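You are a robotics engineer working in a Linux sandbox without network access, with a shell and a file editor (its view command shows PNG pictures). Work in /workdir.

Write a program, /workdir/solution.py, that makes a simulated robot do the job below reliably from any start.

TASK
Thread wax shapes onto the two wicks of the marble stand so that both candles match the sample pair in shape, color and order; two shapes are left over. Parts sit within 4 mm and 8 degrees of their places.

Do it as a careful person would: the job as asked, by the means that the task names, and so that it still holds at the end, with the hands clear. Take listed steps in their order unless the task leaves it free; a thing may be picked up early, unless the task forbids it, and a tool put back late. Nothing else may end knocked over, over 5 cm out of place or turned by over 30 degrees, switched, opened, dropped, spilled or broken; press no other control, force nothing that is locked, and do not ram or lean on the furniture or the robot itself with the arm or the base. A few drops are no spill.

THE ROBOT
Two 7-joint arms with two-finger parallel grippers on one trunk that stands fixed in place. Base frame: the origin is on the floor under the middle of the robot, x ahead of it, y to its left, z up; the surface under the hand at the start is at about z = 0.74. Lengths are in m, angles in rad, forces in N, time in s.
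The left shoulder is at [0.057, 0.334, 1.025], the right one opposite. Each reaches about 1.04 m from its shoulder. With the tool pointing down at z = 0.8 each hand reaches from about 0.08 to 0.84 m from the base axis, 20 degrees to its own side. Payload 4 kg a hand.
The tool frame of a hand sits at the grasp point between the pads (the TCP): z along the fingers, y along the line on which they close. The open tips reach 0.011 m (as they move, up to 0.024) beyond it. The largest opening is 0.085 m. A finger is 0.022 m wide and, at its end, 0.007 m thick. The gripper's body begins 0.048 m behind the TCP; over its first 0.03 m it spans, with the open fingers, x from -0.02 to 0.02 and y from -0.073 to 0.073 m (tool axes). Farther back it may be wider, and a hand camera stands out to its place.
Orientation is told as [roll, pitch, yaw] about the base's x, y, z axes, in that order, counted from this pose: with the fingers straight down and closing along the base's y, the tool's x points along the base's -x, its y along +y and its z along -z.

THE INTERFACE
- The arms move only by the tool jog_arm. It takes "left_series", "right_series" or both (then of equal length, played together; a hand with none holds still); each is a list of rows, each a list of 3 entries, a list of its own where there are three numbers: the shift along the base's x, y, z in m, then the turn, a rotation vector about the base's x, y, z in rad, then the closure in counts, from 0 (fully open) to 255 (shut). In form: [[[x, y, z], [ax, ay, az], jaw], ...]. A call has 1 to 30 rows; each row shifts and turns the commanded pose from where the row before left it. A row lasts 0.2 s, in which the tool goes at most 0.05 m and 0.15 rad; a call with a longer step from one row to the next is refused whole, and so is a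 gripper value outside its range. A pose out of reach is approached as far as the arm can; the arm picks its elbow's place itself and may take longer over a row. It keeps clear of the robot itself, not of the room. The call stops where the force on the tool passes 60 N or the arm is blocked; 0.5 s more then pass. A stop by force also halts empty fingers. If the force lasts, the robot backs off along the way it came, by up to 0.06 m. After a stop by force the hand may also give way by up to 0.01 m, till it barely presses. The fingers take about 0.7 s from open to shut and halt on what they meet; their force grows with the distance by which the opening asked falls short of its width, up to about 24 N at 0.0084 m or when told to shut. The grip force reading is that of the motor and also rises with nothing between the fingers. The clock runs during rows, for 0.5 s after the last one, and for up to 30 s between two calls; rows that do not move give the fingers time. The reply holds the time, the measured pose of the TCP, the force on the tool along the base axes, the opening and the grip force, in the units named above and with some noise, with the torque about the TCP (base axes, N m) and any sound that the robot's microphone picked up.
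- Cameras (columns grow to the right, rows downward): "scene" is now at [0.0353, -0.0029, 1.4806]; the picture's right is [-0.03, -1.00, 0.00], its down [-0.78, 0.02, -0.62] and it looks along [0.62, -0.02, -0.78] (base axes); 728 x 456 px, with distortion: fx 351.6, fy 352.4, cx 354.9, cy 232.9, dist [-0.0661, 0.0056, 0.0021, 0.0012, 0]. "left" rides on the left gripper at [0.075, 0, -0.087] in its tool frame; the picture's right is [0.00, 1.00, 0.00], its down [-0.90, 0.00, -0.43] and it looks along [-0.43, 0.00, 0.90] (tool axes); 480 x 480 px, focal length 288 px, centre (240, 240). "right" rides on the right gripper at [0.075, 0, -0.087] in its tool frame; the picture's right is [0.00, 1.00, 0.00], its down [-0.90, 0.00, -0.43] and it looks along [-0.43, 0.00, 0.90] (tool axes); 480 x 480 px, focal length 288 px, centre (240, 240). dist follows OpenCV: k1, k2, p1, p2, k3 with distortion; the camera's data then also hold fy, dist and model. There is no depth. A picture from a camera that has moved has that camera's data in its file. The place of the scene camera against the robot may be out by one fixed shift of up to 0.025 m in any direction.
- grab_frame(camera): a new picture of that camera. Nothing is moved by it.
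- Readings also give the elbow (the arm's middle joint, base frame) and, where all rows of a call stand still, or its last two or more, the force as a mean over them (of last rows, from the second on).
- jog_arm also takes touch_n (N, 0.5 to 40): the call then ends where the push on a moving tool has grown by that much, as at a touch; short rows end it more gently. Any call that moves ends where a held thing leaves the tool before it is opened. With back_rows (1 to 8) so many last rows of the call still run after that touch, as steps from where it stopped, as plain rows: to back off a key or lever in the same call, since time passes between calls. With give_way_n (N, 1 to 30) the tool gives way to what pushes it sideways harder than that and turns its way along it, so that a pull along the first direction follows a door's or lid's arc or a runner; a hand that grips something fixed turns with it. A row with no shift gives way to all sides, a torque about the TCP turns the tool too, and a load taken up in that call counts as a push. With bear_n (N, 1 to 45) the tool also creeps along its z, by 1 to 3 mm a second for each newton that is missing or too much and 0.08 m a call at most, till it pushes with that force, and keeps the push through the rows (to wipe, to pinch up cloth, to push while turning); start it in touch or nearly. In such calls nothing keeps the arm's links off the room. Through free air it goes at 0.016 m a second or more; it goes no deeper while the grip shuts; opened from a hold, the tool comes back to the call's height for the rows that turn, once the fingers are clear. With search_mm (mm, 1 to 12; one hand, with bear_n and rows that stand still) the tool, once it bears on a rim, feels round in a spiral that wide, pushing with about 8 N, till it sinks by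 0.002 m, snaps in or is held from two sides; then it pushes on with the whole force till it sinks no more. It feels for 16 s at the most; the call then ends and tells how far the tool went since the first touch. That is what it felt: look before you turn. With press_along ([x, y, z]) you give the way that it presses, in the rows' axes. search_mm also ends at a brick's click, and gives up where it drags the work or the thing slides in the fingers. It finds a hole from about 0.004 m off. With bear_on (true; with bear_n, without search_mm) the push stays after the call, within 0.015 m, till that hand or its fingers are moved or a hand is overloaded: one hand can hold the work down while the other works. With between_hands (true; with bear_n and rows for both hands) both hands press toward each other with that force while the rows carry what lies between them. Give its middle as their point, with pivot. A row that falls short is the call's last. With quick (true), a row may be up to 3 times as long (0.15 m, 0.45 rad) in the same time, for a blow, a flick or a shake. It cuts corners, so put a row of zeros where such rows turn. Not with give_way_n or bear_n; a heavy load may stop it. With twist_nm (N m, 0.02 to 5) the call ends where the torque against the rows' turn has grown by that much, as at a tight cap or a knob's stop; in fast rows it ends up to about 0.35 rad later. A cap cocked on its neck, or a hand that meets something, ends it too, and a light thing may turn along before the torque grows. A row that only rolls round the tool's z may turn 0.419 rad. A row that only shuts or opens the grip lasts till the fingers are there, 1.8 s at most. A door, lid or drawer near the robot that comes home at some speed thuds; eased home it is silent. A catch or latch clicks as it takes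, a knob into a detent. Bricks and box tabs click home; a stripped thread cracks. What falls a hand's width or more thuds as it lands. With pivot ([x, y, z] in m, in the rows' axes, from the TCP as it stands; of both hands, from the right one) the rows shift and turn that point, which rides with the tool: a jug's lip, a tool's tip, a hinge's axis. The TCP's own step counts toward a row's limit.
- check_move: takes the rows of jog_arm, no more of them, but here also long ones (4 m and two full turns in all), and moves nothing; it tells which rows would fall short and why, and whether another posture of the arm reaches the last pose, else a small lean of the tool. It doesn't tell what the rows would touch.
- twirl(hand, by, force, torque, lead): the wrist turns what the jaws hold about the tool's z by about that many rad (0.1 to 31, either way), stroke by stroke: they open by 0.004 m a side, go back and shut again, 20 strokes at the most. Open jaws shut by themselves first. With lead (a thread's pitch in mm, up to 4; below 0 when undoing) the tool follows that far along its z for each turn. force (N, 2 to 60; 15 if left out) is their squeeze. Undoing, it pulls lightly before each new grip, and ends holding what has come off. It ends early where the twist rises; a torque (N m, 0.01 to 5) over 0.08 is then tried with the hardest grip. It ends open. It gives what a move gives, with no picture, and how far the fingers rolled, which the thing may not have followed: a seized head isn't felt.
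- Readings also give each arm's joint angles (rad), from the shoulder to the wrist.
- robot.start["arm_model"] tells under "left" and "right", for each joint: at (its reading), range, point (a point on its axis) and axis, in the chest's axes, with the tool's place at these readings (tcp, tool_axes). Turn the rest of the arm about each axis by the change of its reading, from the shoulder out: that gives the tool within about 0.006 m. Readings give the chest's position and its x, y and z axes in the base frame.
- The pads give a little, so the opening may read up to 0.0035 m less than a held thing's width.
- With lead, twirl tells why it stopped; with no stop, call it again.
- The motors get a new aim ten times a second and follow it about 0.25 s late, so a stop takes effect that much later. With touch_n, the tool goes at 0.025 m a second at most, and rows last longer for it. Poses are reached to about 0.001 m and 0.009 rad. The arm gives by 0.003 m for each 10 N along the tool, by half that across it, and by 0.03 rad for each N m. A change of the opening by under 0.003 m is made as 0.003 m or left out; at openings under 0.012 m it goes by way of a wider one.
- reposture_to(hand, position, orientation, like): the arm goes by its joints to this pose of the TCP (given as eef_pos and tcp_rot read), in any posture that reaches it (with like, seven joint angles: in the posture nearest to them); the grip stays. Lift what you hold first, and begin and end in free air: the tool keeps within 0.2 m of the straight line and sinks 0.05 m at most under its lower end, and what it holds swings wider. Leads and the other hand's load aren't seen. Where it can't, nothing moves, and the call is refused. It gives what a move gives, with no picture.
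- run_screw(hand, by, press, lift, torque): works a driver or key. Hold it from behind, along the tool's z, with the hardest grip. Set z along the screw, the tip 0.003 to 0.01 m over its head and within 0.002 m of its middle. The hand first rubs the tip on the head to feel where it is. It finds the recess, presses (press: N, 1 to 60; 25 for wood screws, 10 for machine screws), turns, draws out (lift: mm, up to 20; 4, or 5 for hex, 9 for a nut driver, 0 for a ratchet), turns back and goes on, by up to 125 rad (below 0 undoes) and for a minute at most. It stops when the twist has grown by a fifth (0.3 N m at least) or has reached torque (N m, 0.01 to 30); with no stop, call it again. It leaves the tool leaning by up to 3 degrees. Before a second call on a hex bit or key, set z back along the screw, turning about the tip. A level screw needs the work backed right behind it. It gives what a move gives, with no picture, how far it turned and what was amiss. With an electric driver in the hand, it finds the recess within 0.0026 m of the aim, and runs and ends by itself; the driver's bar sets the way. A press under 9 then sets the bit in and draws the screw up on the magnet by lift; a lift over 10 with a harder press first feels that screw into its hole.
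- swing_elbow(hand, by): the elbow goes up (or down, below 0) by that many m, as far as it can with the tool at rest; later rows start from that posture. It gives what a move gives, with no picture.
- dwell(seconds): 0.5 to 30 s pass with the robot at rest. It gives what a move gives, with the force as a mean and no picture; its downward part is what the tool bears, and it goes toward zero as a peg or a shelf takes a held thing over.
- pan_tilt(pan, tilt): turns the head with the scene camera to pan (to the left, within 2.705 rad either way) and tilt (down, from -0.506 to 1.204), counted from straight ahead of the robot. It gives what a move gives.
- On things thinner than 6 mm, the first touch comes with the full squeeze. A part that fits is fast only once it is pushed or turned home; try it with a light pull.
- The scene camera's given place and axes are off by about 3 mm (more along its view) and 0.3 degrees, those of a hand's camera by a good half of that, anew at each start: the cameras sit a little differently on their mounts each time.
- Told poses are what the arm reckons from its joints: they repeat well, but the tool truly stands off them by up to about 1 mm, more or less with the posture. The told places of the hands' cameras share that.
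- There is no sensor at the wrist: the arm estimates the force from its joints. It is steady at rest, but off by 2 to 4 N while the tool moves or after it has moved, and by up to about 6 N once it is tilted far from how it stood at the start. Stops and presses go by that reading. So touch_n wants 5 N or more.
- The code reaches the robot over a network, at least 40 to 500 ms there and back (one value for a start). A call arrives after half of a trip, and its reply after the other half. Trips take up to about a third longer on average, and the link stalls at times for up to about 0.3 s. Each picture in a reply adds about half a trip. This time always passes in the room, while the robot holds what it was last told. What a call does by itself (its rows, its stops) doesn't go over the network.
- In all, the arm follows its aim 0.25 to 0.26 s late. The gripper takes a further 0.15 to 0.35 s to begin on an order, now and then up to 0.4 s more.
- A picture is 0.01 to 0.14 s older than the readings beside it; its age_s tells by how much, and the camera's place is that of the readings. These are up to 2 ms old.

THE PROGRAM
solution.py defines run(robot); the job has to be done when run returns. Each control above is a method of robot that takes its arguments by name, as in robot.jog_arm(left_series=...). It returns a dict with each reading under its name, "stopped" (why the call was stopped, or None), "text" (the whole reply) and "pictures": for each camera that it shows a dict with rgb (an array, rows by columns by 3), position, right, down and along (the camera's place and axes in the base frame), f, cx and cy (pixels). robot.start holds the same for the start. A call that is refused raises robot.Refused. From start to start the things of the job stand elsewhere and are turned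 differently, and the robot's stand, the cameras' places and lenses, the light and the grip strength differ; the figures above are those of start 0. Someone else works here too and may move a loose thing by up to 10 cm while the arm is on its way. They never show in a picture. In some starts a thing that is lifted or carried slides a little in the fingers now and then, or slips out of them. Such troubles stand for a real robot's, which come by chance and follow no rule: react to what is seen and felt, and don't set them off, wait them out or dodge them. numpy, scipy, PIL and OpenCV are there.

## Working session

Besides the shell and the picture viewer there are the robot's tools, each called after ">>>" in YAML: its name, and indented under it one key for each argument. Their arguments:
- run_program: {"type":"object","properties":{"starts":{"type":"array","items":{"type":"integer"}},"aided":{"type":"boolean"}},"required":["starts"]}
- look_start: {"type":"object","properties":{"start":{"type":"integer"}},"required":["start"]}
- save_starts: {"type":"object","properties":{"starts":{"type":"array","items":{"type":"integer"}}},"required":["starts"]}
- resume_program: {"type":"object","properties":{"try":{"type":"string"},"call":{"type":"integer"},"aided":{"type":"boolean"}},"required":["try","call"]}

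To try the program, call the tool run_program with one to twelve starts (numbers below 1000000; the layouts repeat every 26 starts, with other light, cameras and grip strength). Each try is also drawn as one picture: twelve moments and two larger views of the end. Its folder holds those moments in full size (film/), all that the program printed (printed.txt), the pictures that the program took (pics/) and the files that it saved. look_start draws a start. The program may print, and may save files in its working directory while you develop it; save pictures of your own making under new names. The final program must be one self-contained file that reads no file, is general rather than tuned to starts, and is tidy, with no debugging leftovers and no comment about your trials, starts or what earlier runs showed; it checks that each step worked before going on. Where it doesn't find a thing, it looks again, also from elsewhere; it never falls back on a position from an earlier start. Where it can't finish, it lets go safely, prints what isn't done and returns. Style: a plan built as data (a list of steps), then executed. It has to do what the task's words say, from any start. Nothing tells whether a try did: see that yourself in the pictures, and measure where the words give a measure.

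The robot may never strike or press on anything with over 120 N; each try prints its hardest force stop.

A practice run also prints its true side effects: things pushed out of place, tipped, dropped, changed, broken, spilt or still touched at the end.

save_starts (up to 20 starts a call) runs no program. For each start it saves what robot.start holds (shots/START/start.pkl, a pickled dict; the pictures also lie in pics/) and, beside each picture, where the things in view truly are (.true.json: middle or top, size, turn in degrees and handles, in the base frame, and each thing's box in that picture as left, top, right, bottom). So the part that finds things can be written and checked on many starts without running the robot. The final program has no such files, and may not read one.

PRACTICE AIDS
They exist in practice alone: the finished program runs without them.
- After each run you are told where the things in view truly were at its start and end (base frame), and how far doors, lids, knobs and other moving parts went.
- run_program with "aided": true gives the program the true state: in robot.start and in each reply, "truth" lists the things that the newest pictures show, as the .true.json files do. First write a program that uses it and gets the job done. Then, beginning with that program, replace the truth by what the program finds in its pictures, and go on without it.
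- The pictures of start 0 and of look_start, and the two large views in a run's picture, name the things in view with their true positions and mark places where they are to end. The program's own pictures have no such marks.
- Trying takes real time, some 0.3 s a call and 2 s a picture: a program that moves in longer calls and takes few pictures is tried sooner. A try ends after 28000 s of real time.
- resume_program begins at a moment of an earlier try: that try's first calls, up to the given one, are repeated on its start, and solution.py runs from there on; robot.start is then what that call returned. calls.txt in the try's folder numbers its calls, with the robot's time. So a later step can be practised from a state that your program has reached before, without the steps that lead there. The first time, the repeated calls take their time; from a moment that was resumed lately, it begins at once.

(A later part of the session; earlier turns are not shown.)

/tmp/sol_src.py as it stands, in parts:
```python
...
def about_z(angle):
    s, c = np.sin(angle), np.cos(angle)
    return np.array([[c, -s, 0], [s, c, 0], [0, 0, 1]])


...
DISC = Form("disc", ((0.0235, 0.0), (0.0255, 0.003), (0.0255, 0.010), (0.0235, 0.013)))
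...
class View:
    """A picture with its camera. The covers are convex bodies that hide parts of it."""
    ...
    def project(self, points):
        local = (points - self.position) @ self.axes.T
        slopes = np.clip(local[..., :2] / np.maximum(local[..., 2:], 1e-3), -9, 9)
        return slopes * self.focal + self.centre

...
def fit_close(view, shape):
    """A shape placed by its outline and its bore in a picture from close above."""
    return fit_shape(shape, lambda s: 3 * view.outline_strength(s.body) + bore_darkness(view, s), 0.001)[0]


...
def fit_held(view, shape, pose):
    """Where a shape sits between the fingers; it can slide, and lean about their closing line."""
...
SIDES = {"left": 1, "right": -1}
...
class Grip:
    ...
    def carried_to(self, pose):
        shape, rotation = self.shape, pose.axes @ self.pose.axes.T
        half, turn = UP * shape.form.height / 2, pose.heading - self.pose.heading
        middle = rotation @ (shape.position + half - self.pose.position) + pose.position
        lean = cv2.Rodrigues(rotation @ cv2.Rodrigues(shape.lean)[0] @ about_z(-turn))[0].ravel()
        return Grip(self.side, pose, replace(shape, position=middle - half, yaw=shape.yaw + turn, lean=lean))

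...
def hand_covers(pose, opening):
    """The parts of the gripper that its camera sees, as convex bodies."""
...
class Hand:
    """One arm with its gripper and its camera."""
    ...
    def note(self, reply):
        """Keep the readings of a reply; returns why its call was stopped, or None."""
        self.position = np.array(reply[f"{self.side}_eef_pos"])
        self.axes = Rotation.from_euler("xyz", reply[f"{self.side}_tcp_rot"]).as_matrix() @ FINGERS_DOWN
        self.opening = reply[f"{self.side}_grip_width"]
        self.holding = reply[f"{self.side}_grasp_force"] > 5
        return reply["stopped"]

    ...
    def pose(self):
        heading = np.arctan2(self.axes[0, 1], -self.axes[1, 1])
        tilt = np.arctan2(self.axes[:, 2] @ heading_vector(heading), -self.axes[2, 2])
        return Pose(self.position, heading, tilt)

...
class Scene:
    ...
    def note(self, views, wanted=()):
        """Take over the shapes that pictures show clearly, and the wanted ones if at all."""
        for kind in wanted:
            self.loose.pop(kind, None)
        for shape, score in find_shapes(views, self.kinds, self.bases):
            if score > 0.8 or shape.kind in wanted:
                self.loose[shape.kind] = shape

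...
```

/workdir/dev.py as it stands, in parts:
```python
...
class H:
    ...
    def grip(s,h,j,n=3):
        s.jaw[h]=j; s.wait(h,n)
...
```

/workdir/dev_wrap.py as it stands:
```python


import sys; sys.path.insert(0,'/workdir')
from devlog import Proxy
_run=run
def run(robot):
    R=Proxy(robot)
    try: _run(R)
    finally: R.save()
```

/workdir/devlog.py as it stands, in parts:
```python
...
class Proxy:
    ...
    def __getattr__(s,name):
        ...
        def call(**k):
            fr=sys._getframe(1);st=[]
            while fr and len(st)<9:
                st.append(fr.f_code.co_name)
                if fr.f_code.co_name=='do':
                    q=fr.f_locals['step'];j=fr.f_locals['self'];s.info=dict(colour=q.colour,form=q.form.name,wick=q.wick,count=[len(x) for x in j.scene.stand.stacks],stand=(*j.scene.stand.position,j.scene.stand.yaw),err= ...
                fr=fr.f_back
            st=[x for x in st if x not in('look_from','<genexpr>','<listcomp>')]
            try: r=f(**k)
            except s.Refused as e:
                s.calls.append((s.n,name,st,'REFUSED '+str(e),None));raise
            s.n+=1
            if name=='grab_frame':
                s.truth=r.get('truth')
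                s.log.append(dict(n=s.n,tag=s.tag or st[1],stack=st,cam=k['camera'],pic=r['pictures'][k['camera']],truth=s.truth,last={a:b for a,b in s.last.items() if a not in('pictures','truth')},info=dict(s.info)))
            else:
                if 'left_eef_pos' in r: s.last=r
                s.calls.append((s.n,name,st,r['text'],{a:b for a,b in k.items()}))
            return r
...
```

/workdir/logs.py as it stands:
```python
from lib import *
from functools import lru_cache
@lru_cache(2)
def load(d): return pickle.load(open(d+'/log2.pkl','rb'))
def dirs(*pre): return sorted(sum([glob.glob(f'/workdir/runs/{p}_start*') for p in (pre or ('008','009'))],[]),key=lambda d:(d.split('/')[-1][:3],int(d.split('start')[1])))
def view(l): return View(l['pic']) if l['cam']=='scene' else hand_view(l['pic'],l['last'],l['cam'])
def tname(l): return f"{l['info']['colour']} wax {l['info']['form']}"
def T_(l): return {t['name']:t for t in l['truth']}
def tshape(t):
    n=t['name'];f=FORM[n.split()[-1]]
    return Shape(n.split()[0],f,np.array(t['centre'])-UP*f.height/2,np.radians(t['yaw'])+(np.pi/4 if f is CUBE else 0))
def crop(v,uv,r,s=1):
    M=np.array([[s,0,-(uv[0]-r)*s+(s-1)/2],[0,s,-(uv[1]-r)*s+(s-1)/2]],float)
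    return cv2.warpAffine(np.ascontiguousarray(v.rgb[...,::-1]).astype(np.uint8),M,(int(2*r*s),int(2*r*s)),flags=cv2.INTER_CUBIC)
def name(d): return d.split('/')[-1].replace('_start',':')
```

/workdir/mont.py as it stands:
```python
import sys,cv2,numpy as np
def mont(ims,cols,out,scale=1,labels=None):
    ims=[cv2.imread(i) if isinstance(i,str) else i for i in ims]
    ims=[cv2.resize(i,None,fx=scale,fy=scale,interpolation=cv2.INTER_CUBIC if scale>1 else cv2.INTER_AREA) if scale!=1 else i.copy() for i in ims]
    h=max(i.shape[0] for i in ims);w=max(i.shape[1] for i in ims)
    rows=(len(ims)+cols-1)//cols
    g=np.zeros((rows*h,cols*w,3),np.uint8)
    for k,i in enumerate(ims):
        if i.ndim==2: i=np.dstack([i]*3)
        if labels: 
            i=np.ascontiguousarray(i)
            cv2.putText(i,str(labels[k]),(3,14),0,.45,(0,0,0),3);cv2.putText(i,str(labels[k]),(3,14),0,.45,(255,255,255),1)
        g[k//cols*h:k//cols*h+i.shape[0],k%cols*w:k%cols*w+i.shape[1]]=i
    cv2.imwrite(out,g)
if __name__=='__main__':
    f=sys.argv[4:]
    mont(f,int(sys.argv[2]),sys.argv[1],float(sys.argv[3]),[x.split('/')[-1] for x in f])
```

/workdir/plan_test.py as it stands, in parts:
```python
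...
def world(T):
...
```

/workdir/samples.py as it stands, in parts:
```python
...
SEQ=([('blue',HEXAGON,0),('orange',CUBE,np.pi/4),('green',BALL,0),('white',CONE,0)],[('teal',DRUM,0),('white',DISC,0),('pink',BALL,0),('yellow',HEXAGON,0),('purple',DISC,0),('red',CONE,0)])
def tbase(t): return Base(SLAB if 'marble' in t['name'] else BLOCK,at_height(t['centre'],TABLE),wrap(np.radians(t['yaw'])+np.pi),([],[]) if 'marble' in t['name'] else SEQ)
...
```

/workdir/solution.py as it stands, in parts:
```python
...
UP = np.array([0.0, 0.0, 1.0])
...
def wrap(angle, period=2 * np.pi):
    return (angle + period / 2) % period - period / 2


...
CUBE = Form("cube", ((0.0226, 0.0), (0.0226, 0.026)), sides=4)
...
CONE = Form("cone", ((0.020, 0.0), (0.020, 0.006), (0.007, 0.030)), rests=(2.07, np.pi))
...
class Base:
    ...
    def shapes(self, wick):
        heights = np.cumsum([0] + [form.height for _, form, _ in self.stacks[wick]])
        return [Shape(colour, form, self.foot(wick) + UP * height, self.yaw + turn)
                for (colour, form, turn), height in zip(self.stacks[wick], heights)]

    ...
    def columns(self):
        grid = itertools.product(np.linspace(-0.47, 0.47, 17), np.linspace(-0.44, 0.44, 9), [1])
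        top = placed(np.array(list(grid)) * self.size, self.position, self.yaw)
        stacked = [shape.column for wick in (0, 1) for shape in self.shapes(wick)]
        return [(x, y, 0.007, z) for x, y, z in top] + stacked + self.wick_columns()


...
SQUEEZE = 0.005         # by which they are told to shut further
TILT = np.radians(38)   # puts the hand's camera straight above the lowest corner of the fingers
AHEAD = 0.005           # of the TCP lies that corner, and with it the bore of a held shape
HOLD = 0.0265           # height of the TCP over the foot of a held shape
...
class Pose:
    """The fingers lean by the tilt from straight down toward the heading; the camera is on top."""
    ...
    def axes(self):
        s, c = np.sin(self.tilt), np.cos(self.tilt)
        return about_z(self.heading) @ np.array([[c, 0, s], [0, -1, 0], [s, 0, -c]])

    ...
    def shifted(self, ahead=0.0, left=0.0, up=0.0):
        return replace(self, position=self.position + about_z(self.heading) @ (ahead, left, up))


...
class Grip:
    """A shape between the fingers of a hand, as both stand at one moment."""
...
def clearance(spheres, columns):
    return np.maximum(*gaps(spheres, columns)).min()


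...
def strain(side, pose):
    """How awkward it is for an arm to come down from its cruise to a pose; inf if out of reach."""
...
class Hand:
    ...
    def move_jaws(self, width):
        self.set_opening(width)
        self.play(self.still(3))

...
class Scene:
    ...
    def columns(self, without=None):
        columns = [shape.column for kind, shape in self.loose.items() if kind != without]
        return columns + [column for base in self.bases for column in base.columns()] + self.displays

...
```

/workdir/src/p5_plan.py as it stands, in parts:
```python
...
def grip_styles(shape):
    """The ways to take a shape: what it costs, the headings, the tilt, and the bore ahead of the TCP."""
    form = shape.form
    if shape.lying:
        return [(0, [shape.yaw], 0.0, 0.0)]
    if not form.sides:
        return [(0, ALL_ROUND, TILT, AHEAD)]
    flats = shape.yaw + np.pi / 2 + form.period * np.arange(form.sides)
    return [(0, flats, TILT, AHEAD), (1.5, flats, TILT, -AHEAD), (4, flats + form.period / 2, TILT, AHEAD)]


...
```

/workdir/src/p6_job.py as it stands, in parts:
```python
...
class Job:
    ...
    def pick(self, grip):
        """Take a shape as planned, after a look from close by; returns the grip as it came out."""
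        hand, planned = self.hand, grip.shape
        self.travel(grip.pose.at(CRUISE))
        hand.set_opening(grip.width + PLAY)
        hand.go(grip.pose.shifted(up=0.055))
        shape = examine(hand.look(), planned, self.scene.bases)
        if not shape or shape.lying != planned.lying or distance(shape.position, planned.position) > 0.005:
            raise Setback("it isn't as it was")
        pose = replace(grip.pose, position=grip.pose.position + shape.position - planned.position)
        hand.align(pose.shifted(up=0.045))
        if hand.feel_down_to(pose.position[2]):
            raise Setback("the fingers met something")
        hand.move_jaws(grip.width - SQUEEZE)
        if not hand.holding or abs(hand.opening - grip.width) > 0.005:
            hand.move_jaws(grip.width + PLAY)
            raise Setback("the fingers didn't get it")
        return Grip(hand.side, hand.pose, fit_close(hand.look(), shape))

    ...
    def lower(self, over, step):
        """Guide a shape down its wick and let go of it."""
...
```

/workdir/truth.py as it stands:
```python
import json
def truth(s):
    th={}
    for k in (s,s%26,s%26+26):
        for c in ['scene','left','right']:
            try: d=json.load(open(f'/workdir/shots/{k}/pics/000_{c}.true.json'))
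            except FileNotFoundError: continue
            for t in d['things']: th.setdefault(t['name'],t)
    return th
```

>>> run_program:
  starts: [52,69]
  aided: true

```text
start 52: the program crashed; ended at 148 s after 63 calls; force stops 0; side effects: none; picture: runs/011_start52/film.png
truly, at the start (base frame, m): marble candle stand middle [0.634, 0.123, 0.819], turned -61.0 degrees; teal wax drum middle [0.672, -0.341, 0.75], turned -27.0 degrees; white wax disc middle [0.771, 0.177, 0.747], turned 179.0 degrees; pink wax ball middle [0.747, -0.05, 0.756], turned 2.0 degrees; yellow wax hexagon middle [0.765, -0.245, 0.748], turned 175.0 degrees; purple wax disc middle [0.528, -0.381, 0.747], turned -20.0 degrees; red wax cone middle [0.469, 0.014, 0.755], turned -78.0 degrees; blue wax hexagon middle [0.588, -0.1, 0.748], turned 143.0 degrees; orange wax cube middle [0.662, 0.347, 0.753], turned -21.0 degrees; green wax ball middle [0.748, 0.398, 0.756], turned -165.0 degrees; white wax cone middle [0.5, 0.186, 0.755], turned 33.0 degrees; yellow wax ball middle [0.616, -0.188, 0.756], turned -64.0 degrees; red wax drum middle [0.521, 0.273, 0.75], turned -29.0 degrees; carousel leaflet middle [0.84, 0.571, 0.873], turned 180.0 degrees; pillar mold leaflet middle [0.911, -0.19, 0.873], turned 90.0 degrees
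truly, at the end (base frame, m): marble candle stand middle [0.634, 0.123, 0.819], turned -61.0 degrees; white wax disc middle [0.771, 0.177, 0.747], turned 179.0 degrees; pink wax ball middle [0.747, -0.05, 0.756], turned 2.0 degrees; yellow wax hexagon middle [0.765, -0.245, 0.748], turned 175.0 degrees; purple wax disc middle [0.528, -0.381, 0.747], turned -20.0 degrees; red wax cone middle [0.469, 0.014, 0.755], turned -78.0 degrees; blue wax hexagon middle [0.656, 0.084, 0.77], turned 179.0 degrees; orange wax cube middle [0.662, 0.347, 0.753], turned -21.0 degrees; green wax ball middle [0.748, 0.398, 0.756], turned -165.0 degrees; white wax cone middle [0.5, 0.186, 0.755], turned 33.0 degrees; yellow wax ball middle [0.616, -0.188, 0.756], turned -64.0 degrees; red wax drum middle [0.521, 0.273, 0.75], turned -29.0 degrees; carousel leaflet middle [0.84, 0.571, 0.873], turned 180.0 degrees; sample candle pair middle [0.929, 0.146, 0.834], turned -107.0 degrees
Traceback (most recent call last):
  File "solution.py", line 1374, in run
    try: _run(R)
         ~~~~^^^
  File "solution.py", line 1361, in run
    job.do(plan[0])
    ~~~~~~^^^^^^^^^
  File "solution.py", line 1341, in do
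    if self.attempt(step):
       ~~~~~~~~~~~~^^^^^^
  File "solution.py", line 1313, in attempt
    shape = self.inspect(step)
  File "solution.py", line 1296, in inspect
    shape = fit_threaded(view, wanted)
  File "solution.py", line 536, in fit_threaded
    shape, _ = fit_shape(shape, lambda s: share(s) + view.outline_strength(s.body), 0.0, rise=0.003)
               ~~~~~~~~~^^^^^^^^^^^^^^^^^^^^^^^^^^^^^^^^^^^^^^^^^^^^^^^^^^^^^^^^^^^^^^^^^^^^^^^^^^^^
  File "solution.py", line 395, in fit_shape
    shape, _ = fitted(shape, score, shift)
               ~~~~~~^^^^^^^^^^^^^^^^^^^^^
  File "solution.py", line 388, in fitted
    by, best = climb(lambda by: score(thing.moved(by[:3], by[3])), np.zeros(4), (shift, shift, rise, turn))
               ~~~~~^^^^^^^^^^^^^^^^^^^^^^^^^^^^^^^^^^^^^^^^^^^^^^^^^^^^^^^^^^^^^^^^^^^^^^^^^^^^^^^^^^^^^^^
  File "solution.py", line 263, in climb
    if max(scores) <= best:
       ~~~^^^^^^^^
ValueError: max() iterable argument is empty

start 69: the program crashed; ended at 171 s after 67 calls; force stops 0; side effects: none; picture: runs/011_start69/film.png
truly, at the start (base frame, m): marble candle stand middle [0.711, -0.044, 0.819], turned -72.0 degrees; teal wax drum middle [0.511, -0.02, 0.75], turned -170.0 degrees; white wax disc middle [0.725, 0.267, 0.747], turned -98.0 degrees; pink wax ball middle [0.681, -0.325, 0.756], turned 110.0 degrees; yellow wax hexagon middle [0.835, 0.029, 0.748], turned -94.0 degrees; purple wax disc middle [0.554, -0.196, 0.747], turned 33.0 degrees; red wax cone middle [0.754, -0.379, 0.755], turned -168.0 degrees; blue wax hexagon middle [0.497, 0.191, 0.748], turned 7.0 degrees; orange wax cube middle [0.715, 0.168, 0.753], turned 83.0 degrees; green wax ball middle [0.568, 0.101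, 0.756], turned -39.0 degrees; white wax cone middle [0.711, 0.102, 0.755], turned -14.0 degrees; red wax drum middle [0.571, 0.223, 0.75], turned -29.0 degrees; yellow wax ball middle [0.666, -0.238, 0.756], turned -64.0 degrees
truly, at the end (base frame, m): marble candle stand middle [0.711, -0.044, 0.819], turned -72.0 degrees; teal wax drum middle [0.511, -0.02, 0.75], turned -170.0 degrees; white wax disc middle [0.725, 0.267, 0.747], turned -98.0 degrees; pink wax ball middle [0.681, -0.325, 0.756], turned 110.0 degrees; yellow wax hexagon middle [0.835, 0.029, 0.748], turned -94.0 degrees; purple wax disc middle [0.554, -0.196, 0.747], turned 33.0 degrees; red wax cone middle [0.754, -0.379, 0.755], turned -168.0 degrees; blue wax hexagon middle [0.725, -0.087, 0.77], turned -11.0 degrees; orange wax cube middle [0.715, 0.168, 0.753], turned 83.0 degrees; green wax ball middle [0.568, 0.101, 0.756], turned -39.0 degrees; white wax cone middle [0.711, 0.102, 0.755], turned -14.0 degrees; yellow wax ball middle [0.666, -0.238, 0.756], turned -64.0 degrees; carousel leaflet middle [0.89, 0.521, 0.873], turned 180.0 degrees; pillar mold leaflet middle [0.961, -0.24, 0.873], turned 90.0 degrees; red wax drum middle [0.571, 0.223, 0.75], turned -29.0 degrees; sample candle pair middle [0.94, 0.102, 0.834], turned -99.0 degrees
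Traceback (most recent call last):
  File "solution.py", line 1374, in run
    try: _run(R)
         ~~~~^^^
  File "solution.py", line 1361, in run
    job.do(plan[0])
    ~~~~~~^^^^^^^^^
  File "solution.py", line 1341, in do
    if self.attempt(step):
       ~~~~~~~~~~~~^^^^^^
  File "solution.py", line 1313, in attempt
    shape = self.inspect(step)
  File "solution.py", line 1296, in inspect
    shape = fit_threaded(view, wanted)
  File "solution.py", line 536, in fit_threaded
    shape, _ = fit_shape(shape, lambda s: share(s) + view.outline_strength(s.body), 0.0, rise=0.003)
               ~~~~~~~~~^^^^^^^^^^^^^^^^^^^^^^^^^^^^^^^^^^^^^^^^^^^^^^^^^^^^^^^^^^^^^^^^^^^^^^^^^^^^
  File "solution.py", line 395, in fit_shape
    shape, _ = fitted(shape, score, shift)
               ~~~~~~^^^^^^^^^^^^^^^^^^^^^
  File "solution.py", line 388, in fitted
    by, best = climb(lambda by: score(thing.moved(by[:3], by[3])), np.zeros(4), (shift, shift, rise, turn))
               ~~~~~^^^^^^^^^^^^^^^^^^^^^^^^^^^^^^^^^^^^^^^^^^^^^^^^^^^^^^^^^^^^^^^^^^^^^^^^^^^^^^^^^^^^^^^
  File "solution.py", line 263, in climb
    if max(scores) <= best:
       ~~~^^^^^^^^
ValueError: max() iterable argument is empty
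```

```bash
cd /workdir; sed -i 's/if max(scores) <= best:/if max(scores, default=best) <= best:/' src/p1_view.py; cat src/p*.py dev_wrap.py > solution.py; cat > t7.py <<'EOF'
from plan_test import *
log,_=load('/workdir/runs/009_start7');T={}
for l in log[:8][::-1]: T.update(T_(l))
for l in log:
    for n,t in T_(l).items(): T.setdefault(n,t)
sc=world(T);print(sc.sample.position,np.degrees(sc.sample.yaw),sc.stand.position,np.degrees(sc.stand.yaw),{n:t['centre'] for n,t in T.items() if 'leaf' in n})
sh=sc.loose['orange',CUBE];print(sh.position,np.degrees(sh.yaw))
for h in np.radians(np.arange(-90,91,15)):
    g=Grip('left',Pose(sh.position+UP*HOLD,h).shifted(-.005),sh);sp=g.spheres
    print(round(np.degrees(h)),'w%.0f'%(g.width*1e3),'strain %.1f'%strain('left',g.pose),'sample %.0f disp %.0f loose %.0f'%tuple(1e3*clearance(sp,c) for c in(sc.sample.columns(),sc.displays,[s.column for s in sc.loose.values() if s is not sh])))
l=[l for l in log if l['tag']=='sample'][0];cv2.imwrite('v/a.png',l['pic']['rgb'][...,::-1])
EOF
python t7.py
```

```text
[0.884 0.137 0.74 ] 91.99999999999997 [ 0.683 -0.043  0.74 ] 155.99999999999997 {'carousel leaflet': [0.84, 0.571, 0.873], 'pillar mold leaflet': [0.911, -0.19, 0.873]}
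[0.879 0.292 0.74 ] 182.0
-90 w33 strain inf sample 39 disp -52 loose 168
-75 w38 strain inf sample 39 disp -50 loose 154
-60 w43 strain inf sample 33 disp -45 loose 136
-45 w45 strain 2.3 sample 27 disp -14 loose 111
-30 w44 strain 0.5 sample 18 disp 26 loose 100
-15 w40 strain 0.0 sample 9 disp 73 loose 91
0 w33 strain 0.0 sample 2 disp 102 loose 91
15 w38 strain 0.1 sample -3 disp 117 loose 89
30 w43 strain 0.9 sample -8 disp 128 loose 89
45 w45 strain inf sample -9 disp 124 loose 104
60 w44 strain inf sample -15 disp 81 loose 120
75 w40 strain inf sample -39 disp 57 loose 145
90 w33 strain inf sample -61 disp 51 loose 156
```

View /workdir/v/a.png

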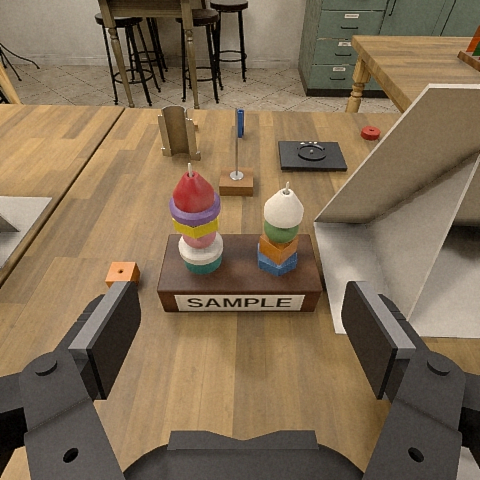

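```bash
cd /workdir; python - <<'EOF'
p='src/p5_plan.py';s=open(p).read()
s=s.replace("""    return [(0, flats, TILT, AHEAD), (1.5, flats, TILT, -AHEAD), (4, flats + form.period / 2, TILT, AHEAD)]""",
"""    corners = shape.yaw + np.radians(np.arange(0, 360, 15))
    return [(0, flats, TILT, AHEAD), (1.5, flats, TILT, -AHEAD), (4, corners, TILT, AHEAD)]""")
open(p,'w').write(s)
p='src/p6_job.py';s=open(p).read()
s=s.replace("""        hand.move_jaws(grip.width - SQUEEZE)
        if not hand.holding or abs(hand.opening - grip.width) > 0.005:""","""        hand.move_jaws(shape.form.width - SQUEEZE)
        if not hand.holding or hand.opening > grip.width + 0.004:""")
open(p,'w').write(s)
EOF
cat src/p*.py dev_wrap.py > solution.py
cat > report.py <<'EOF'
"""compare what the program did with the truth in its logs"""
from samples import *
np.set_printoptions(precision=1)
def final(d):
    log,calls=load(d);T={}
    for l in log:
        if l['truth']: T.update(T_(l))
    st=tbase(T['marble candle stand']);st.stacks=SEQ;bad=[];worst=[0,0,0]
    for w in(0,1):
        for s in st.shapes(w):
            t=T.get(f'{s.colour} wax {s.form.name}')
            if not t: bad.append(f'{s}?');continue
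            q=tshape(t);e=np.linalg.norm(q.position-s.position)*1e3;y=abs(np.degrees(wrap(q.yaw-s.yaw,s.form.period))) if s.form.sides else 0;tl=min(t['tilt'],180-t['tilt']) if s.form is not CONE else t['tilt']
            if e>3 or y>3.5 or tl>3: bad.append(f'{s} e{e:.0f} y{y:.0f} t{t["tilt"]}')
            else: worst=np.maximum(worst,(e,y,tl))
    stops=[(c[0],c[2][2:4],c[3].split('\n')[0][:50]) for c in calls if 'REFUSED' in c[3] or 'stopped' in c[3].lower()]
    err={l['cam']:l['info']['err'] for l in log if l['info']}
    return f"{name(d)} t{log[-1]['last']['time']:.0f} worst{np.array(worst)} {bad} "+' '.join(f"{k[0]}{(Pose(v,0).axes@v)[:2]*1e3}" for k,v in err.items())
if __name__=='__main__':
    for d in dirs(*sys.argv[1:]):
        print(final(d));t=open(d+'/printed.txt').read().strip().split('\n')
        for x in t:
            if 'match the' not in x: print('   ',x[:170])
EOF
```

```text
(no output)
```

>>> run_program:
  starts: [52,69,59,21]
  aided: true

```text
start 52: the program ran to its end; ended at 273 s after 129 calls; force stops 0; side effects: none; picture: runs/012_start52/film.png
truly, at the start (base frame, m): marble candle stand middle [0.634, 0.123, 0.819], turned -61.0 degrees; teal wax drum middle [0.672, -0.341, 0.75], turned -27.0 degrees; white wax disc middle [0.771, 0.177, 0.747], turned 179.0 degrees; pink wax ball middle [0.747, -0.05, 0.756], turned 2.0 degrees; yellow wax hexagon middle [0.765, -0.245, 0.748], turned 175.0 degrees; purple wax disc middle [0.528, -0.381, 0.747], turned -20.0 degrees; red wax cone middle [0.469, 0.014, 0.755], turned -78.0 degrees; blue wax hexagon middle [0.588, -0.1, 0.748], turned 143.0 degrees; orange wax cube middle [0.662, 0.347, 0.753], turned -21.0 degrees; green wax ball middle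 [0.748, 0.398, 0.756], turned -165.0 degrees; white wax cone middle [0.5, 0.186, 0.755], turned 33.0 degrees; yellow wax ball middle [0.616, -0.188, 0.756], turned -64.0 degrees; red wax drum middle [0.521, 0.273, 0.75], turned -29.0 degrees; carousel leaflet middle [0.84, 0.571, 0.873], turned 180.0 degrees; pillar mold leaflet middle [0.911, -0.19, 0.873], turned 90.0 degrees
truly, at the end (base frame, m): marble candle stand middle [0.669, 0.19, 0.819], turned -58.0 degrees; teal wax drum middle [0.645, 0.228, 0.772], turned 7.0 degrees; white wax disc middle [0.771, 0.177, 0.747], turned 179.0 degrees; pink wax ball middle [0.747, -0.05, 0.756], turned 2.0 degrees; yellow wax hexagon middle [0.765, -0.245, 0.748], turned 175.0 degrees; purple wax disc middle [0.528, -0.381, 0.747], turned -20.0 degrees; red wax cone middle [0.469, 0.014, 0.755], turned -78.0 degrees; blue wax hexagon middle [0.693, 0.153, 0.77], turned -179.0 degrees; orange wax cube middle [0.693, 0.152, 0.791], turned -148.0 degrees; green wax ball middle [0.748, 0.398, 0.756], turned -165.0 degrees; white wax cone middle [0.5, 0.186, 0.755], turned 33.0 degrees; carousel leaflet middle [0.84, 0.571, 0.873], turned 180.0 degrees; fall candle middle [0.857, -0.59, 0.824], turned -85.0 degrees; red wax drum middle [0.521, 0.273, 0.75], turned -29.0 degrees
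Stopped: there is no room to take the white disc. Not done: white disc on the tall wick, pink ball on the tall wick, green ball on the short wick, yellow hexagon on the tall wick, white cone on the short wick, purple disc on the tall wick, red cone on the tall wick.

start 69: the program ran to its end; ended at 745 s after 354 calls; force stops 0; side effects: none; picture: runs/012_start69/film.png
truly, at the start (base frame, m): marble candle stand middle [0.711, -0.044, 0.819], turned -72.0 degrees; teal wax drum middle [0.511, -0.02, 0.75], turned -170.0 degrees; white wax disc middle [0.725, 0.267, 0.747], turned -98.0 degrees; pink wax ball middle [0.681, -0.325, 0.756], turned 110.0 degrees; yellow wax hexagon middle [0.835, 0.029, 0.748], turned -94.0 degrees; purple wax disc middle [0.554, -0.196, 0.747], turned 33.0 degrees; red wax cone middle [0.754, -0.379, 0.755], turned -168.0 degrees; blue wax hexagon middle [0.497, 0.191, 0.748], turned 7.0 degrees; orange wax cube middle [0.715, 0.168, 0.753], turned 83.0 degrees; green wax ball middle [0.568, 0.101, 0.756], turned -39.0 degrees; white wax cone middle [0.711, 0.102, 0.755], turned -14.0 degrees; red wax drum middle [0.571, 0.223, 0.75], turned -29.0 degrees; yellow wax ball middle [0.666, -0.238, 0.756], turned -64.0 degrees
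truly, at the end (base frame, m): marble candle stand middle [0.711, -0.044, 0.819], turned -72.0 degrees; teal wax drum middle [0.696, -0.002, 0.772], turned -170.0 degrees; white wax disc middle [0.697, -0.002, 0.788], turned -118.0 degrees; pink wax ball middle [0.698, -0.002, 0.811], turned 132.0 degrees; yellow wax hexagon middle [0.697, -0.001, 0.835], turned -134.0 degrees; purple wax disc middle [0.697, -0.002, 0.849], turned 71.0 degrees; red wax cone middle [0.698, -0.002, 0.871], turned -138.0 degrees; blue wax hexagon middle [0.725, -0.088, 0.77], turned -12.0 degrees; orange wax cube middle [0.726, -0.087, 0.791], turned 108.0 degrees; green wax ball middle [0.726, -0.087, 0.82], turned -56.0 degrees; white wax cone middle [0.726, -0.087, 0.851], turned -24.0 degrees; carousel leaflet middle [0.89, 0.521, 0.873], turned 180.0 degrees; fall candle middle [0.907, -0.64, 0.824], turned -85.0 degrees; yellow wax ball middle [0.666, -0.238, 0.756], turned -64.0 degrees
yellow hexagon on the tall wick: trying again (stopped in row 4 (left hand): the held thing left the tool; the commanded pose is now the measured one)
Both candles match the sample pair.

start 59: the program ran to its end; ended at 622 s after 351 calls; force stops 0; side effects: none; picture: runs/012_start59/film.png
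truly, at the start (base frame, m): marble candle stand middle [0.683, -0.043, 0.819], turned -24.0 degrees; teal wax drum middle [0.516, -0.103, 0.75], turned -41.0 degrees; white wax disc middle [0.616, 0.335, 0.747], turned -119.0 degrees; pink wax ball middle [0.709, -0.381, 0.756], turned 121.0 degrees; yellow wax hexagon middle [0.564, -0.382, 0.748], turned -88.0 degrees; purple wax disc middle [0.462, -0.211, 0.747], turned 162.0 degrees; red wax cone middle [0.553, 0.125, 0.755], turned 174.0 degrees; blue wax hexagon middle [0.628, 0.219, 0.748], turned -167.0 degrees; orange wax cube middle [0.879, 0.292, 0.753], turned 137.0 degrees; green wax ball middle [0.505, -0.008, 0.756], turned -23.0 degrees; white wax cone middle [0.612, 0.08, 0.755], turned 97.0 degrees; red wax drum middle [0.521, 0.273, 0.75], turned -29.0 degrees; yellow wax ball middle [0.616, -0.188, 0.756], turned -64.0 degrees; pillar mold leaflet middle [0.911, -0.19, 0.873], turned 90.0 degrees; sample candle pair middle [0.884, 0.137, 0.834], turned -88.0 degrees
truly, at the end (base frame, m): marble candle stand middle [0.683, -0.043, 0.819], turned -24.0 degrees; teal wax drum middle [0.643, -0.025, 0.772], turned -8.0 degrees; white wax disc middle [0.642, -0.024, 0.788], turned -150.0 degrees; pink wax ball middle [0.642, -0.025, 0.811], turned 152.0 degrees; yellow wax hexagon middle [0.642, -0.025, 0.835], turned -22.0 degrees; purple wax disc middle [0.642, -0.026, 0.849], turned -178.0 degrees; red wax cone middle [0.643, -0.025, 0.871], turned -176.0 degrees; blue wax hexagon middle [0.725, -0.062, 0.77], turned -145.0 degrees; orange wax cube middle [0.723, -0.061, 0.791], turned 147.0 degrees; green wax ball middle [0.725, -0.062, 0.82], turned -53.0 degrees; white wax cone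 middle [0.724, -0.061, 0.851], turned 87.0 degrees; carousel leaflet middle [0.84, 0.571, 0.873], turned 180.0 degrees; fall candle middle [0.857, -0.59, 0.824], turned -85.0 degrees; red wax drum middle [0.521, 0.273, 0.75], turned -29.0 degrees
Both candles match the sample pair.

start 21: the program ran to its end; ended at 674 s after 376 calls; force stops 0; side effects: none; picture: runs/012_start21/film.png
truly, at the start (base frame, m): marble candle stand middle [0.522, -0.034, 0.819], turned -52.0 degrees; teal wax drum middle [0.762, -0.137, 0.75], turned 102.0 degrees; white wax disc middle [0.513, 0.13, 0.747], turned 74.0 degrees; pink wax ball middle [0.754, -0.378, 0.756], turned -80.0 degrees; yellow wax hexagon middle [0.689, 0.028, 0.748], turned 9.0 degrees; purple wax disc middle [0.493, -0.236, 0.747], turned -18.0 degrees; red wax cone middle [0.719, -0.283, 0.755], turned 89.0 degrees; blue wax hexagon middle [0.736, 0.143, 0.748], turned -45.0 degrees; orange wax cube middle [0.712, 0.318, 0.753], turned -177.0 degrees; green wax ball middle [0.731, -0.038, 0.756], turned 93.0 degrees; white wax cone middle [0.61, -0.17, 0.755], turned 94.0 degrees; red wax drum middle [0.521, 0.223, 0.75], turned -29.0 degrees
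truly, at the end (base frame, m): marble candle stand middle [0.522, -0.034, 0.819], turned -52.0 degrees; teal wax drum middle [0.494, 0.002, 0.772], turned 118.0 degrees; white wax disc middle [0.494, 0.002, 0.788], turned 64.0 degrees; pink wax ball middle [0.494, 0.002, 0.811], turned -39.0 degrees; yellow wax hexagon middle [0.495, 0.002, 0.835], turned 10.0 degrees; purple wax disc middle [0.495, 0.002, 0.849], turned -7.0 degrees; red wax cone middle [0.493, 0.002, 0.871], turned 128.0 degrees; blue wax hexagon middle [0.549, -0.069, 0.77], turned -53.0 degrees; orange wax cube middle [0.549, -0.07, 0.791], turned 109.0 degrees; green wax ball middle [0.55, -0.07, 0.82], turned 92.0 degrees; white wax cone middle [0.549, -0.069, 0.851], turned 124.0 degrees; carousel leaflet middle [0.84, 0.521, 0.873], turned 180.0 degrees; fall candle middle [0.857, -0.64, 0.824], turned -85.0 degrees; yellow wax ball middle [0.616, -0.238, 0.756], turned -64.0 degrees
Both candles match the sample pair.
```

```bash
cd /workdir; python report.py 012 | cut -c1-260; python - <<'EOF'
from plan_test import *
log,calls=load('/workdir/runs/012_start52');prev=None
for l in log:
    t=T_(l).get('marble candle stand')
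    if t and (prev is None or np.linalg.norm(np.subtract(t['centre'],prev[0]))>.002): print(l['n'],l['stack'][:3],t['centre'],t['yaw'],'prev seen at',prev and prev[1],l['last'][l['cam']+'_eef_pos'])
    if t: prev=(t['centre'],l['n'])
print([(l['n'],l['stack'][1]) for l in log[:22]])
print(log[-1]['info'])
T={}
for l in log: T.update(T_(l))
sc=world(T);sc.stand.stacks=(SEQ[0][:2],SEQ[1][:1])
for k in [p[:2] for s in sc.stand.stacks for p in s]: del sc.loose[k]
sh=sc.loose['white',DISC];print(sh.position)
for side in SIDES:
  for h in np.radians(np.arange(-120,121,20)):
    g=Grip(side,Pose(sh.position+UP*HOLD,h).shifted(-.005),sh);sp=g.spheres
    if strain(side,g.pose)<np.inf: print(side,round(np.degrees(h)),'strain %.1f'%strain(side,g.pose),'stand %.0f sample %.0f disp %.0f loose %.0f'%tuple(1e3*clearance(sp,c) for c in(sc.stand.columns(),sc.sample.columns(),sc.displays,[s.column for s in sc.loose.values() if s is not sh])))
cv2.imwrite('v/a.png',log[-1]['pic']['rgb'][...,::-1])
EOF
```

```text
012:21 t669 worst[1.4 2.  0. ] ['orange cube e1 y19 t0'] r[3.  2.4] l[-0.1 -0.6]
012:52 t265 worst[1.2 1.  0. ] ['green ball e260 y0 t0', 'white cone e218 y0 t0', 'white disc e142 y0 t0', 'pink ball e301 y0 t0', 'yellow hexagon e496 y7 t0', 'purple disc e629 y0 t0', 'red cone e301 y0 t0'] r[-0.5 -0.2] l[ 1.3 -0.2]
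    Stopped: there is no room to take the white disc. Not done: white disc on the tall wick, pink ball on the tall wick, green ball on the short wick, yellow hexagon on the t
012:59 t616 worst[1.4 2.  0. ] ['orange cube e1 y9 t0'] r[-1.8  0.3] l[-1.2 -0.8]
012:69 t730 worst[1.4 2.  0. ] [] r[ 1.3 -1.7] l[0.6 0.8]
    yellow hexagon on the tall wick: trying again (stopped in row 4 (left hand): the held thing left the tool; the commanded pose is now the measured one)
6 ['look', 'survey', 'look_around'] [0.634, 0.123, 0.819] -61.0 prev seen at None [0.5495, 0.4399, 1.0591]
18 ['look', 'view_stand', 'first_confirmed'] [0.669, 0.19, 0.819] -58.0 prev seen at 16 [0.5612, 0.0253, 0.9702]
[(6, 'survey'), (8, 'survey'), (12, 'survey'), (14, 'survey'), (16, 'view_stand'), (18, 'view_stand'), (20, 'view_stand'), (22, 'view_stand'), (26, 'view_sample'), (28, 'calibrate'), (30, 'calibrate'), (34, 'calibrate'), (36, 'calibrate'), (39, 'approach'), (43, 'pick'), (47, 'pick'), (51, 'sight_wick'), (53, 'sight_wick'), (56, 'line_up'), (62, 'inspect'), (65, 'approach'), (69, 'pick')]
{'colour': 'orange', 'form': 'cube', 'wick': 0, 'count': [1, 1], 'stand': (np.float64(0.6691354464396218), np.float64(0.19069508760934037), np.float64(0.74), np.float64(2.1358133747435604)), 'err': array([0.001 , 0.0002, 0.0008])}
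[0.771  0.177  0.7405]
left -80 strain 2.3 stand -4 sample 65 disp 46 loose 73
left -60 strain 0.5 stand -8 sample 80 disp 70 loose 73
left -40 strain 0.2 stand -12 sample 89 disp 114 loose 93
left -20 strain 0.0 stand -32 sample 89 disp 146 loose 93
left 0 strain 0.0 stand -16 sample 89 disp 129 loose 95
left 20 strain 0.2 stand -33 sample 82 disp 116 loose 99
left 40 strain 0.6 stand -10 sample 70 disp 97 loose 98
left 60 strain 3.6 stand -8 sample 55 disp 77 loose 73
right 20 strain 2.1 stand -33 sample 82 disp 116 loose 99
right 40 strain 1.5 stand -10 sample 70 disp 97 loose 98
```

View /workdir/v/a.png

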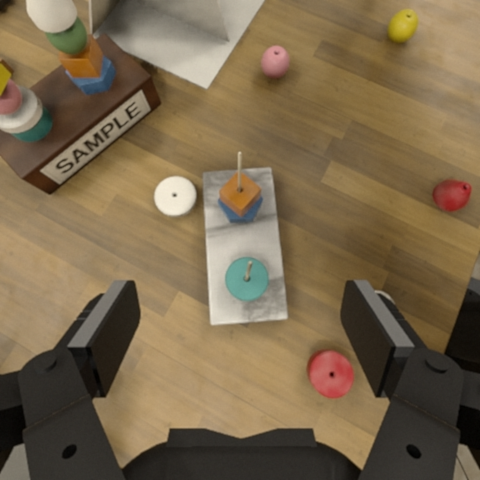

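```bash
cd /workdir; cat > trace.py <<'EOF'
from samples import *
np.set_printoptions(precision=1)
d=glob.glob('/workdir/runs/'+sys.argv[1])[0];log,calls=load(d);nm=sys.argv[2];prev=None;T={}
for l in log:
    T.update(T_(l));t=T_(l).get(nm)
    if not t: continue
    mine=l['info'] and tname(l)==nm
    cur=(tuple(t['centre']),t['yaw'],t['tilt'])
    if cur!=prev or mine:
        H=Hand.__new__(Hand);H.side=l['cam'];H.note(l['last']);s=tshape(t);st=tbase(T['marble candle stand']) if 'marble candle stand' in T else None
        print(l['n'],l['stack'][1],tname(l) if l['info'] and not mine else '',t['centre'],'yaw',t['yaw'],'tilt',t['tilt'],*(('hand',round(np.degrees(H.pose.heading)),round(np.degrees(H.pose.tilt)),'rel',(s.position+UP*HOLD-H.position)@about_z(H.pose.heading)*1e3,'w%.1f'%(H.opening*1e3),'stand',round(np.degrees(st.yaw)),round(np.degrees(l['info']['stand'][3]),1)) if mine else ()))
    prev=cur
if len(sys.argv)>3:
    for c in calls:
        if int(sys.argv[3])<=c[0]<=int(sys.argv[4]): print(c[0],c[2][1:4],c[3].split('\n')[0][:60],[x.split(': ')[1] for x in c[3].split('\n') for s in SIDES if c[4] and s+'_series' in c[4] and x.startswith((s+'_eef',s+'_force',s+'_grip_w'))])
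EOF
python trace.py 012_start21 "orange wax cube"; python trace.py 012_start59 "orange wax cube"
```

```text
6 survey  [0.712, 0.318, 0.753] yaw -177.0 tilt 0
116 approach  [0.712, 0.318, 0.753] yaw -177.0 tilt 0 hand 48 38 rel [  -1.     2.6 -203.1] w85.1 stand 128 128.4
120 pick  [0.712, 0.318, 0.753] yaw -177.0 tilt 0 hand 49 38 rel [ -5.7  -0.8 -54.7] w48.4 stand 128 128.4
127 pick  [0.711, 0.318, 0.753] yaw -176.0 tilt 0 hand 48 38 rel [-6.8 -0.2 -0.2] w31.9 stand 128 128.4
131 sight_wick  [0.476, -0.008, 0.935] yaw 128.0 tilt 3 hand -7 38 rel [-6.8 -0.5 -1.2] w31.9 stand 128 128.4
133 sight_wick  [0.462, -0.117, 0.936] yaw 129.0 tilt 3 hand -6 38 rel [-6.5 -0.2 -0.9] w31.9 stand 128 128.4
136 line_up  [0.548, -0.07, 0.902] yaw 129.0 tilt 3 hand -6 38 rel [-7.1 -0.3 -1.5] w31.9 stand 128 128.4
140 line_up  [0.551, -0.07, 0.909] yaw 129.0 tilt 3 hand -7 38 rel [-6.3 -0.9 -0.7] w31.9 stand 128 128.4
143 line_up  [0.55, -0.07, 0.908] yaw 128.0 tilt 7 hand -7 43 rel [-5.4 -0.2 -1.5] w31.9 stand 128 128.4
149 inspect  [0.549, -0.07, 0.791] yaw 109.0 tilt 0 hand -7 38 rel [ 118.7   -2.2 -164.5] w85.1 stand 128 128.4
6 survey  [0.879, 0.292, 0.753] yaw 137.0 tilt 0
94 approach  [0.879, 0.292, 0.753] yaw 137.0 tilt 0 hand -28 38 rel [   1.9    2.1 -203.6] w85.3 stand 156 156.5
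98 pick  [0.879, 0.292, 0.753] yaw 137.0 tilt 0 hand -28 38 rel [  4.4  -0.3 -55. ] w60.5 stand 156 156.5
102 pick  [0.879, 0.292, 0.753] yaw 137.0 tilt 0 hand -28 38 rel [ 4.1 -0.4  0. ] w43.5 stand 156 156.5
106 sight_wick  [0.653, 0.007, 0.937] yaw 157.0 tilt 0 hand -8 38 rel [4.4 0.2 0.4] w43.5 stand 156 156.5
108 sight_wick  [0.636, -0.103, 0.937] yaw 157.0 tilt 1 hand -8 38 rel [ 4.1 -0.6  0.8] w43.5 stand 156 156.5
114 line_up  [0.725, -0.061, 0.904] yaw 157.0 tilt 0 hand -8 38 rel [ 4.4 -0.4  0.7] w43.5 stand 156 156.5
123 inspect  [0.723, -0.061, 0.791] yaw 147.0 tilt 0 hand -9 38 rel [ 118.    -0.5 -164.5] w85.3 stand 156 156.5
```

```bash
cd /workdir; python trace.py 012_start21 "xx" 143 148; python trace.py 012_start59 "xx" 114 122; cat > t_lean.py <<'EOF'
from samples import *
from mont import mont
np.set_printoptions(precision=1)
log,calls=load('/workdir/runs/012_start21');ims=[];labs=[]
ref=[l for l in log if l['n']==127][0];H=Hand.__new__(Hand);H.side=ref['cam'];H.note(ref['last'])
def cview(l):
    H=Hand.__new__(Hand);H.side=l['cam'];H.note(l['last'])
    return View({**l['pic'],'position':l['pic']['position']-H.axes@l['info']['err']},hand_covers(H.pose,H.opening)),H
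v,H=cview(ref);g=Grip(H.side,H.pose,fit_close(v,tshape(T_(ref)[tname(ref)])))
for l in [ref]+[l for l in log if l['n'] in(136,140,143)]:
    v,H=cview(l);s,sc=fit_held(v,g.carried_to(H.pose).shape,H.pose);g=Grip(H.side,H.pose,s)
    print(l['n'],'tilt',round(np.degrees(H.pose.tilt),1),'upright',round(np.degrees(g.upright_tilt),1),(s.position+UP*HOLD-H.position)@about_z(H.pose.heading)*1e3,round(sc,2))
    c=v.project(s.position+UP*.013);im=crop(v,c,75,2.3);ims.append(im);labs.append(l['n'])
mont(ims,4,'v/a.png',1,labs)
EOF
python t_lean.py
```

```text
144 ['go', 'align', 'line_up'] time: 272.3 ['[0.5551, -0.0697, 0.9236]', '[2.2, 1.0, 0.9]', '0.0319']
145 ['move_to_height', 'feel_down_to', 'lower'] time: 274.9 ['[0.5548, -0.0691, 0.8843]', '[-2.7, 1.0, -1.7]', '0.0319']
146 ['move_jaws', 'lower', 'attempt'] time: 276.5 ['[0.5558, -0.0701, 0.8852]', '[-0.4, 0.2, -0.8]', '0.048']
147 ['move_to_height', 'rise_to', 'lower'] time: 278.0 ['[0.555, -0.07, 0.9698]', '[1.8, -0.4, -0.7]', '0.048']
148 ['go', 'travel', 'inspect'] time: 280.4 ['[0.4314, -0.0538, 0.969]', '[1.2, 0.9, 1.9]', '0.0851']
115 ['go', 'align', 'line_up'] time: 247.4 ['[0.7206, -0.0606, 0.9178]', '[0.9, -0.7, -1.3]', '0.0435']
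116 ['go', 'align', 'line_up'] time: 248.6 ['[0.7217, -0.0606, 0.9171]', '[-0.2, -0.7, -1.7]', '0.0435']
117 ['go', 'align', 'line_up'] time: 249.7 ['[0.7218, -0.0606, 0.917]', '[0.0, -1.0, -1.8]', '0.0435']
118 ['go', 'align', 'line_up'] time: 250.9 ['[0.7206, -0.0604, 0.9173]', '[-0.5, -0.2, -2.1]', '0.0435']
119 ['move_to_height', 'feel_down_to', 'lower'] time: 254.1 ['[0.7205, -0.0598, 0.8561]', '[-3.0, -1.3, -2.7]', '0.0435']
120 ['move_jaws', 'lower', 'attempt'] time: 255.7 ['[0.7206, -0.0596, 0.856]', '[-3.0, -1.3, -2.4]', '0.0598']
121 ['move_to_height', 'rise_to', 'lower'] time: 257.2 ['[0.721, -0.0597, 0.9712]', '[0.2, -1.6, -1.1]', '0.0598']
122 ['go', 'travel', 'inspect'] time: 259.5 ['[0.6064, -0.0429, 0.969]', '[0.5, 1.4, -0.2]', '0.0853']
127 tilt 38.0 upright 42.9 [-6.9  0.6 -2.7] 1.17
136 tilt 37.9 upright 37.7 [-6.8 -0.3 -5.2] 1.14
140 tilt 38.1 upright 39.7 [-6.8  0.1 -5.2] 1.12
143 tilt 42.5 upright 42.6 [-6.3 -0.2 -7.9] 1.07
```

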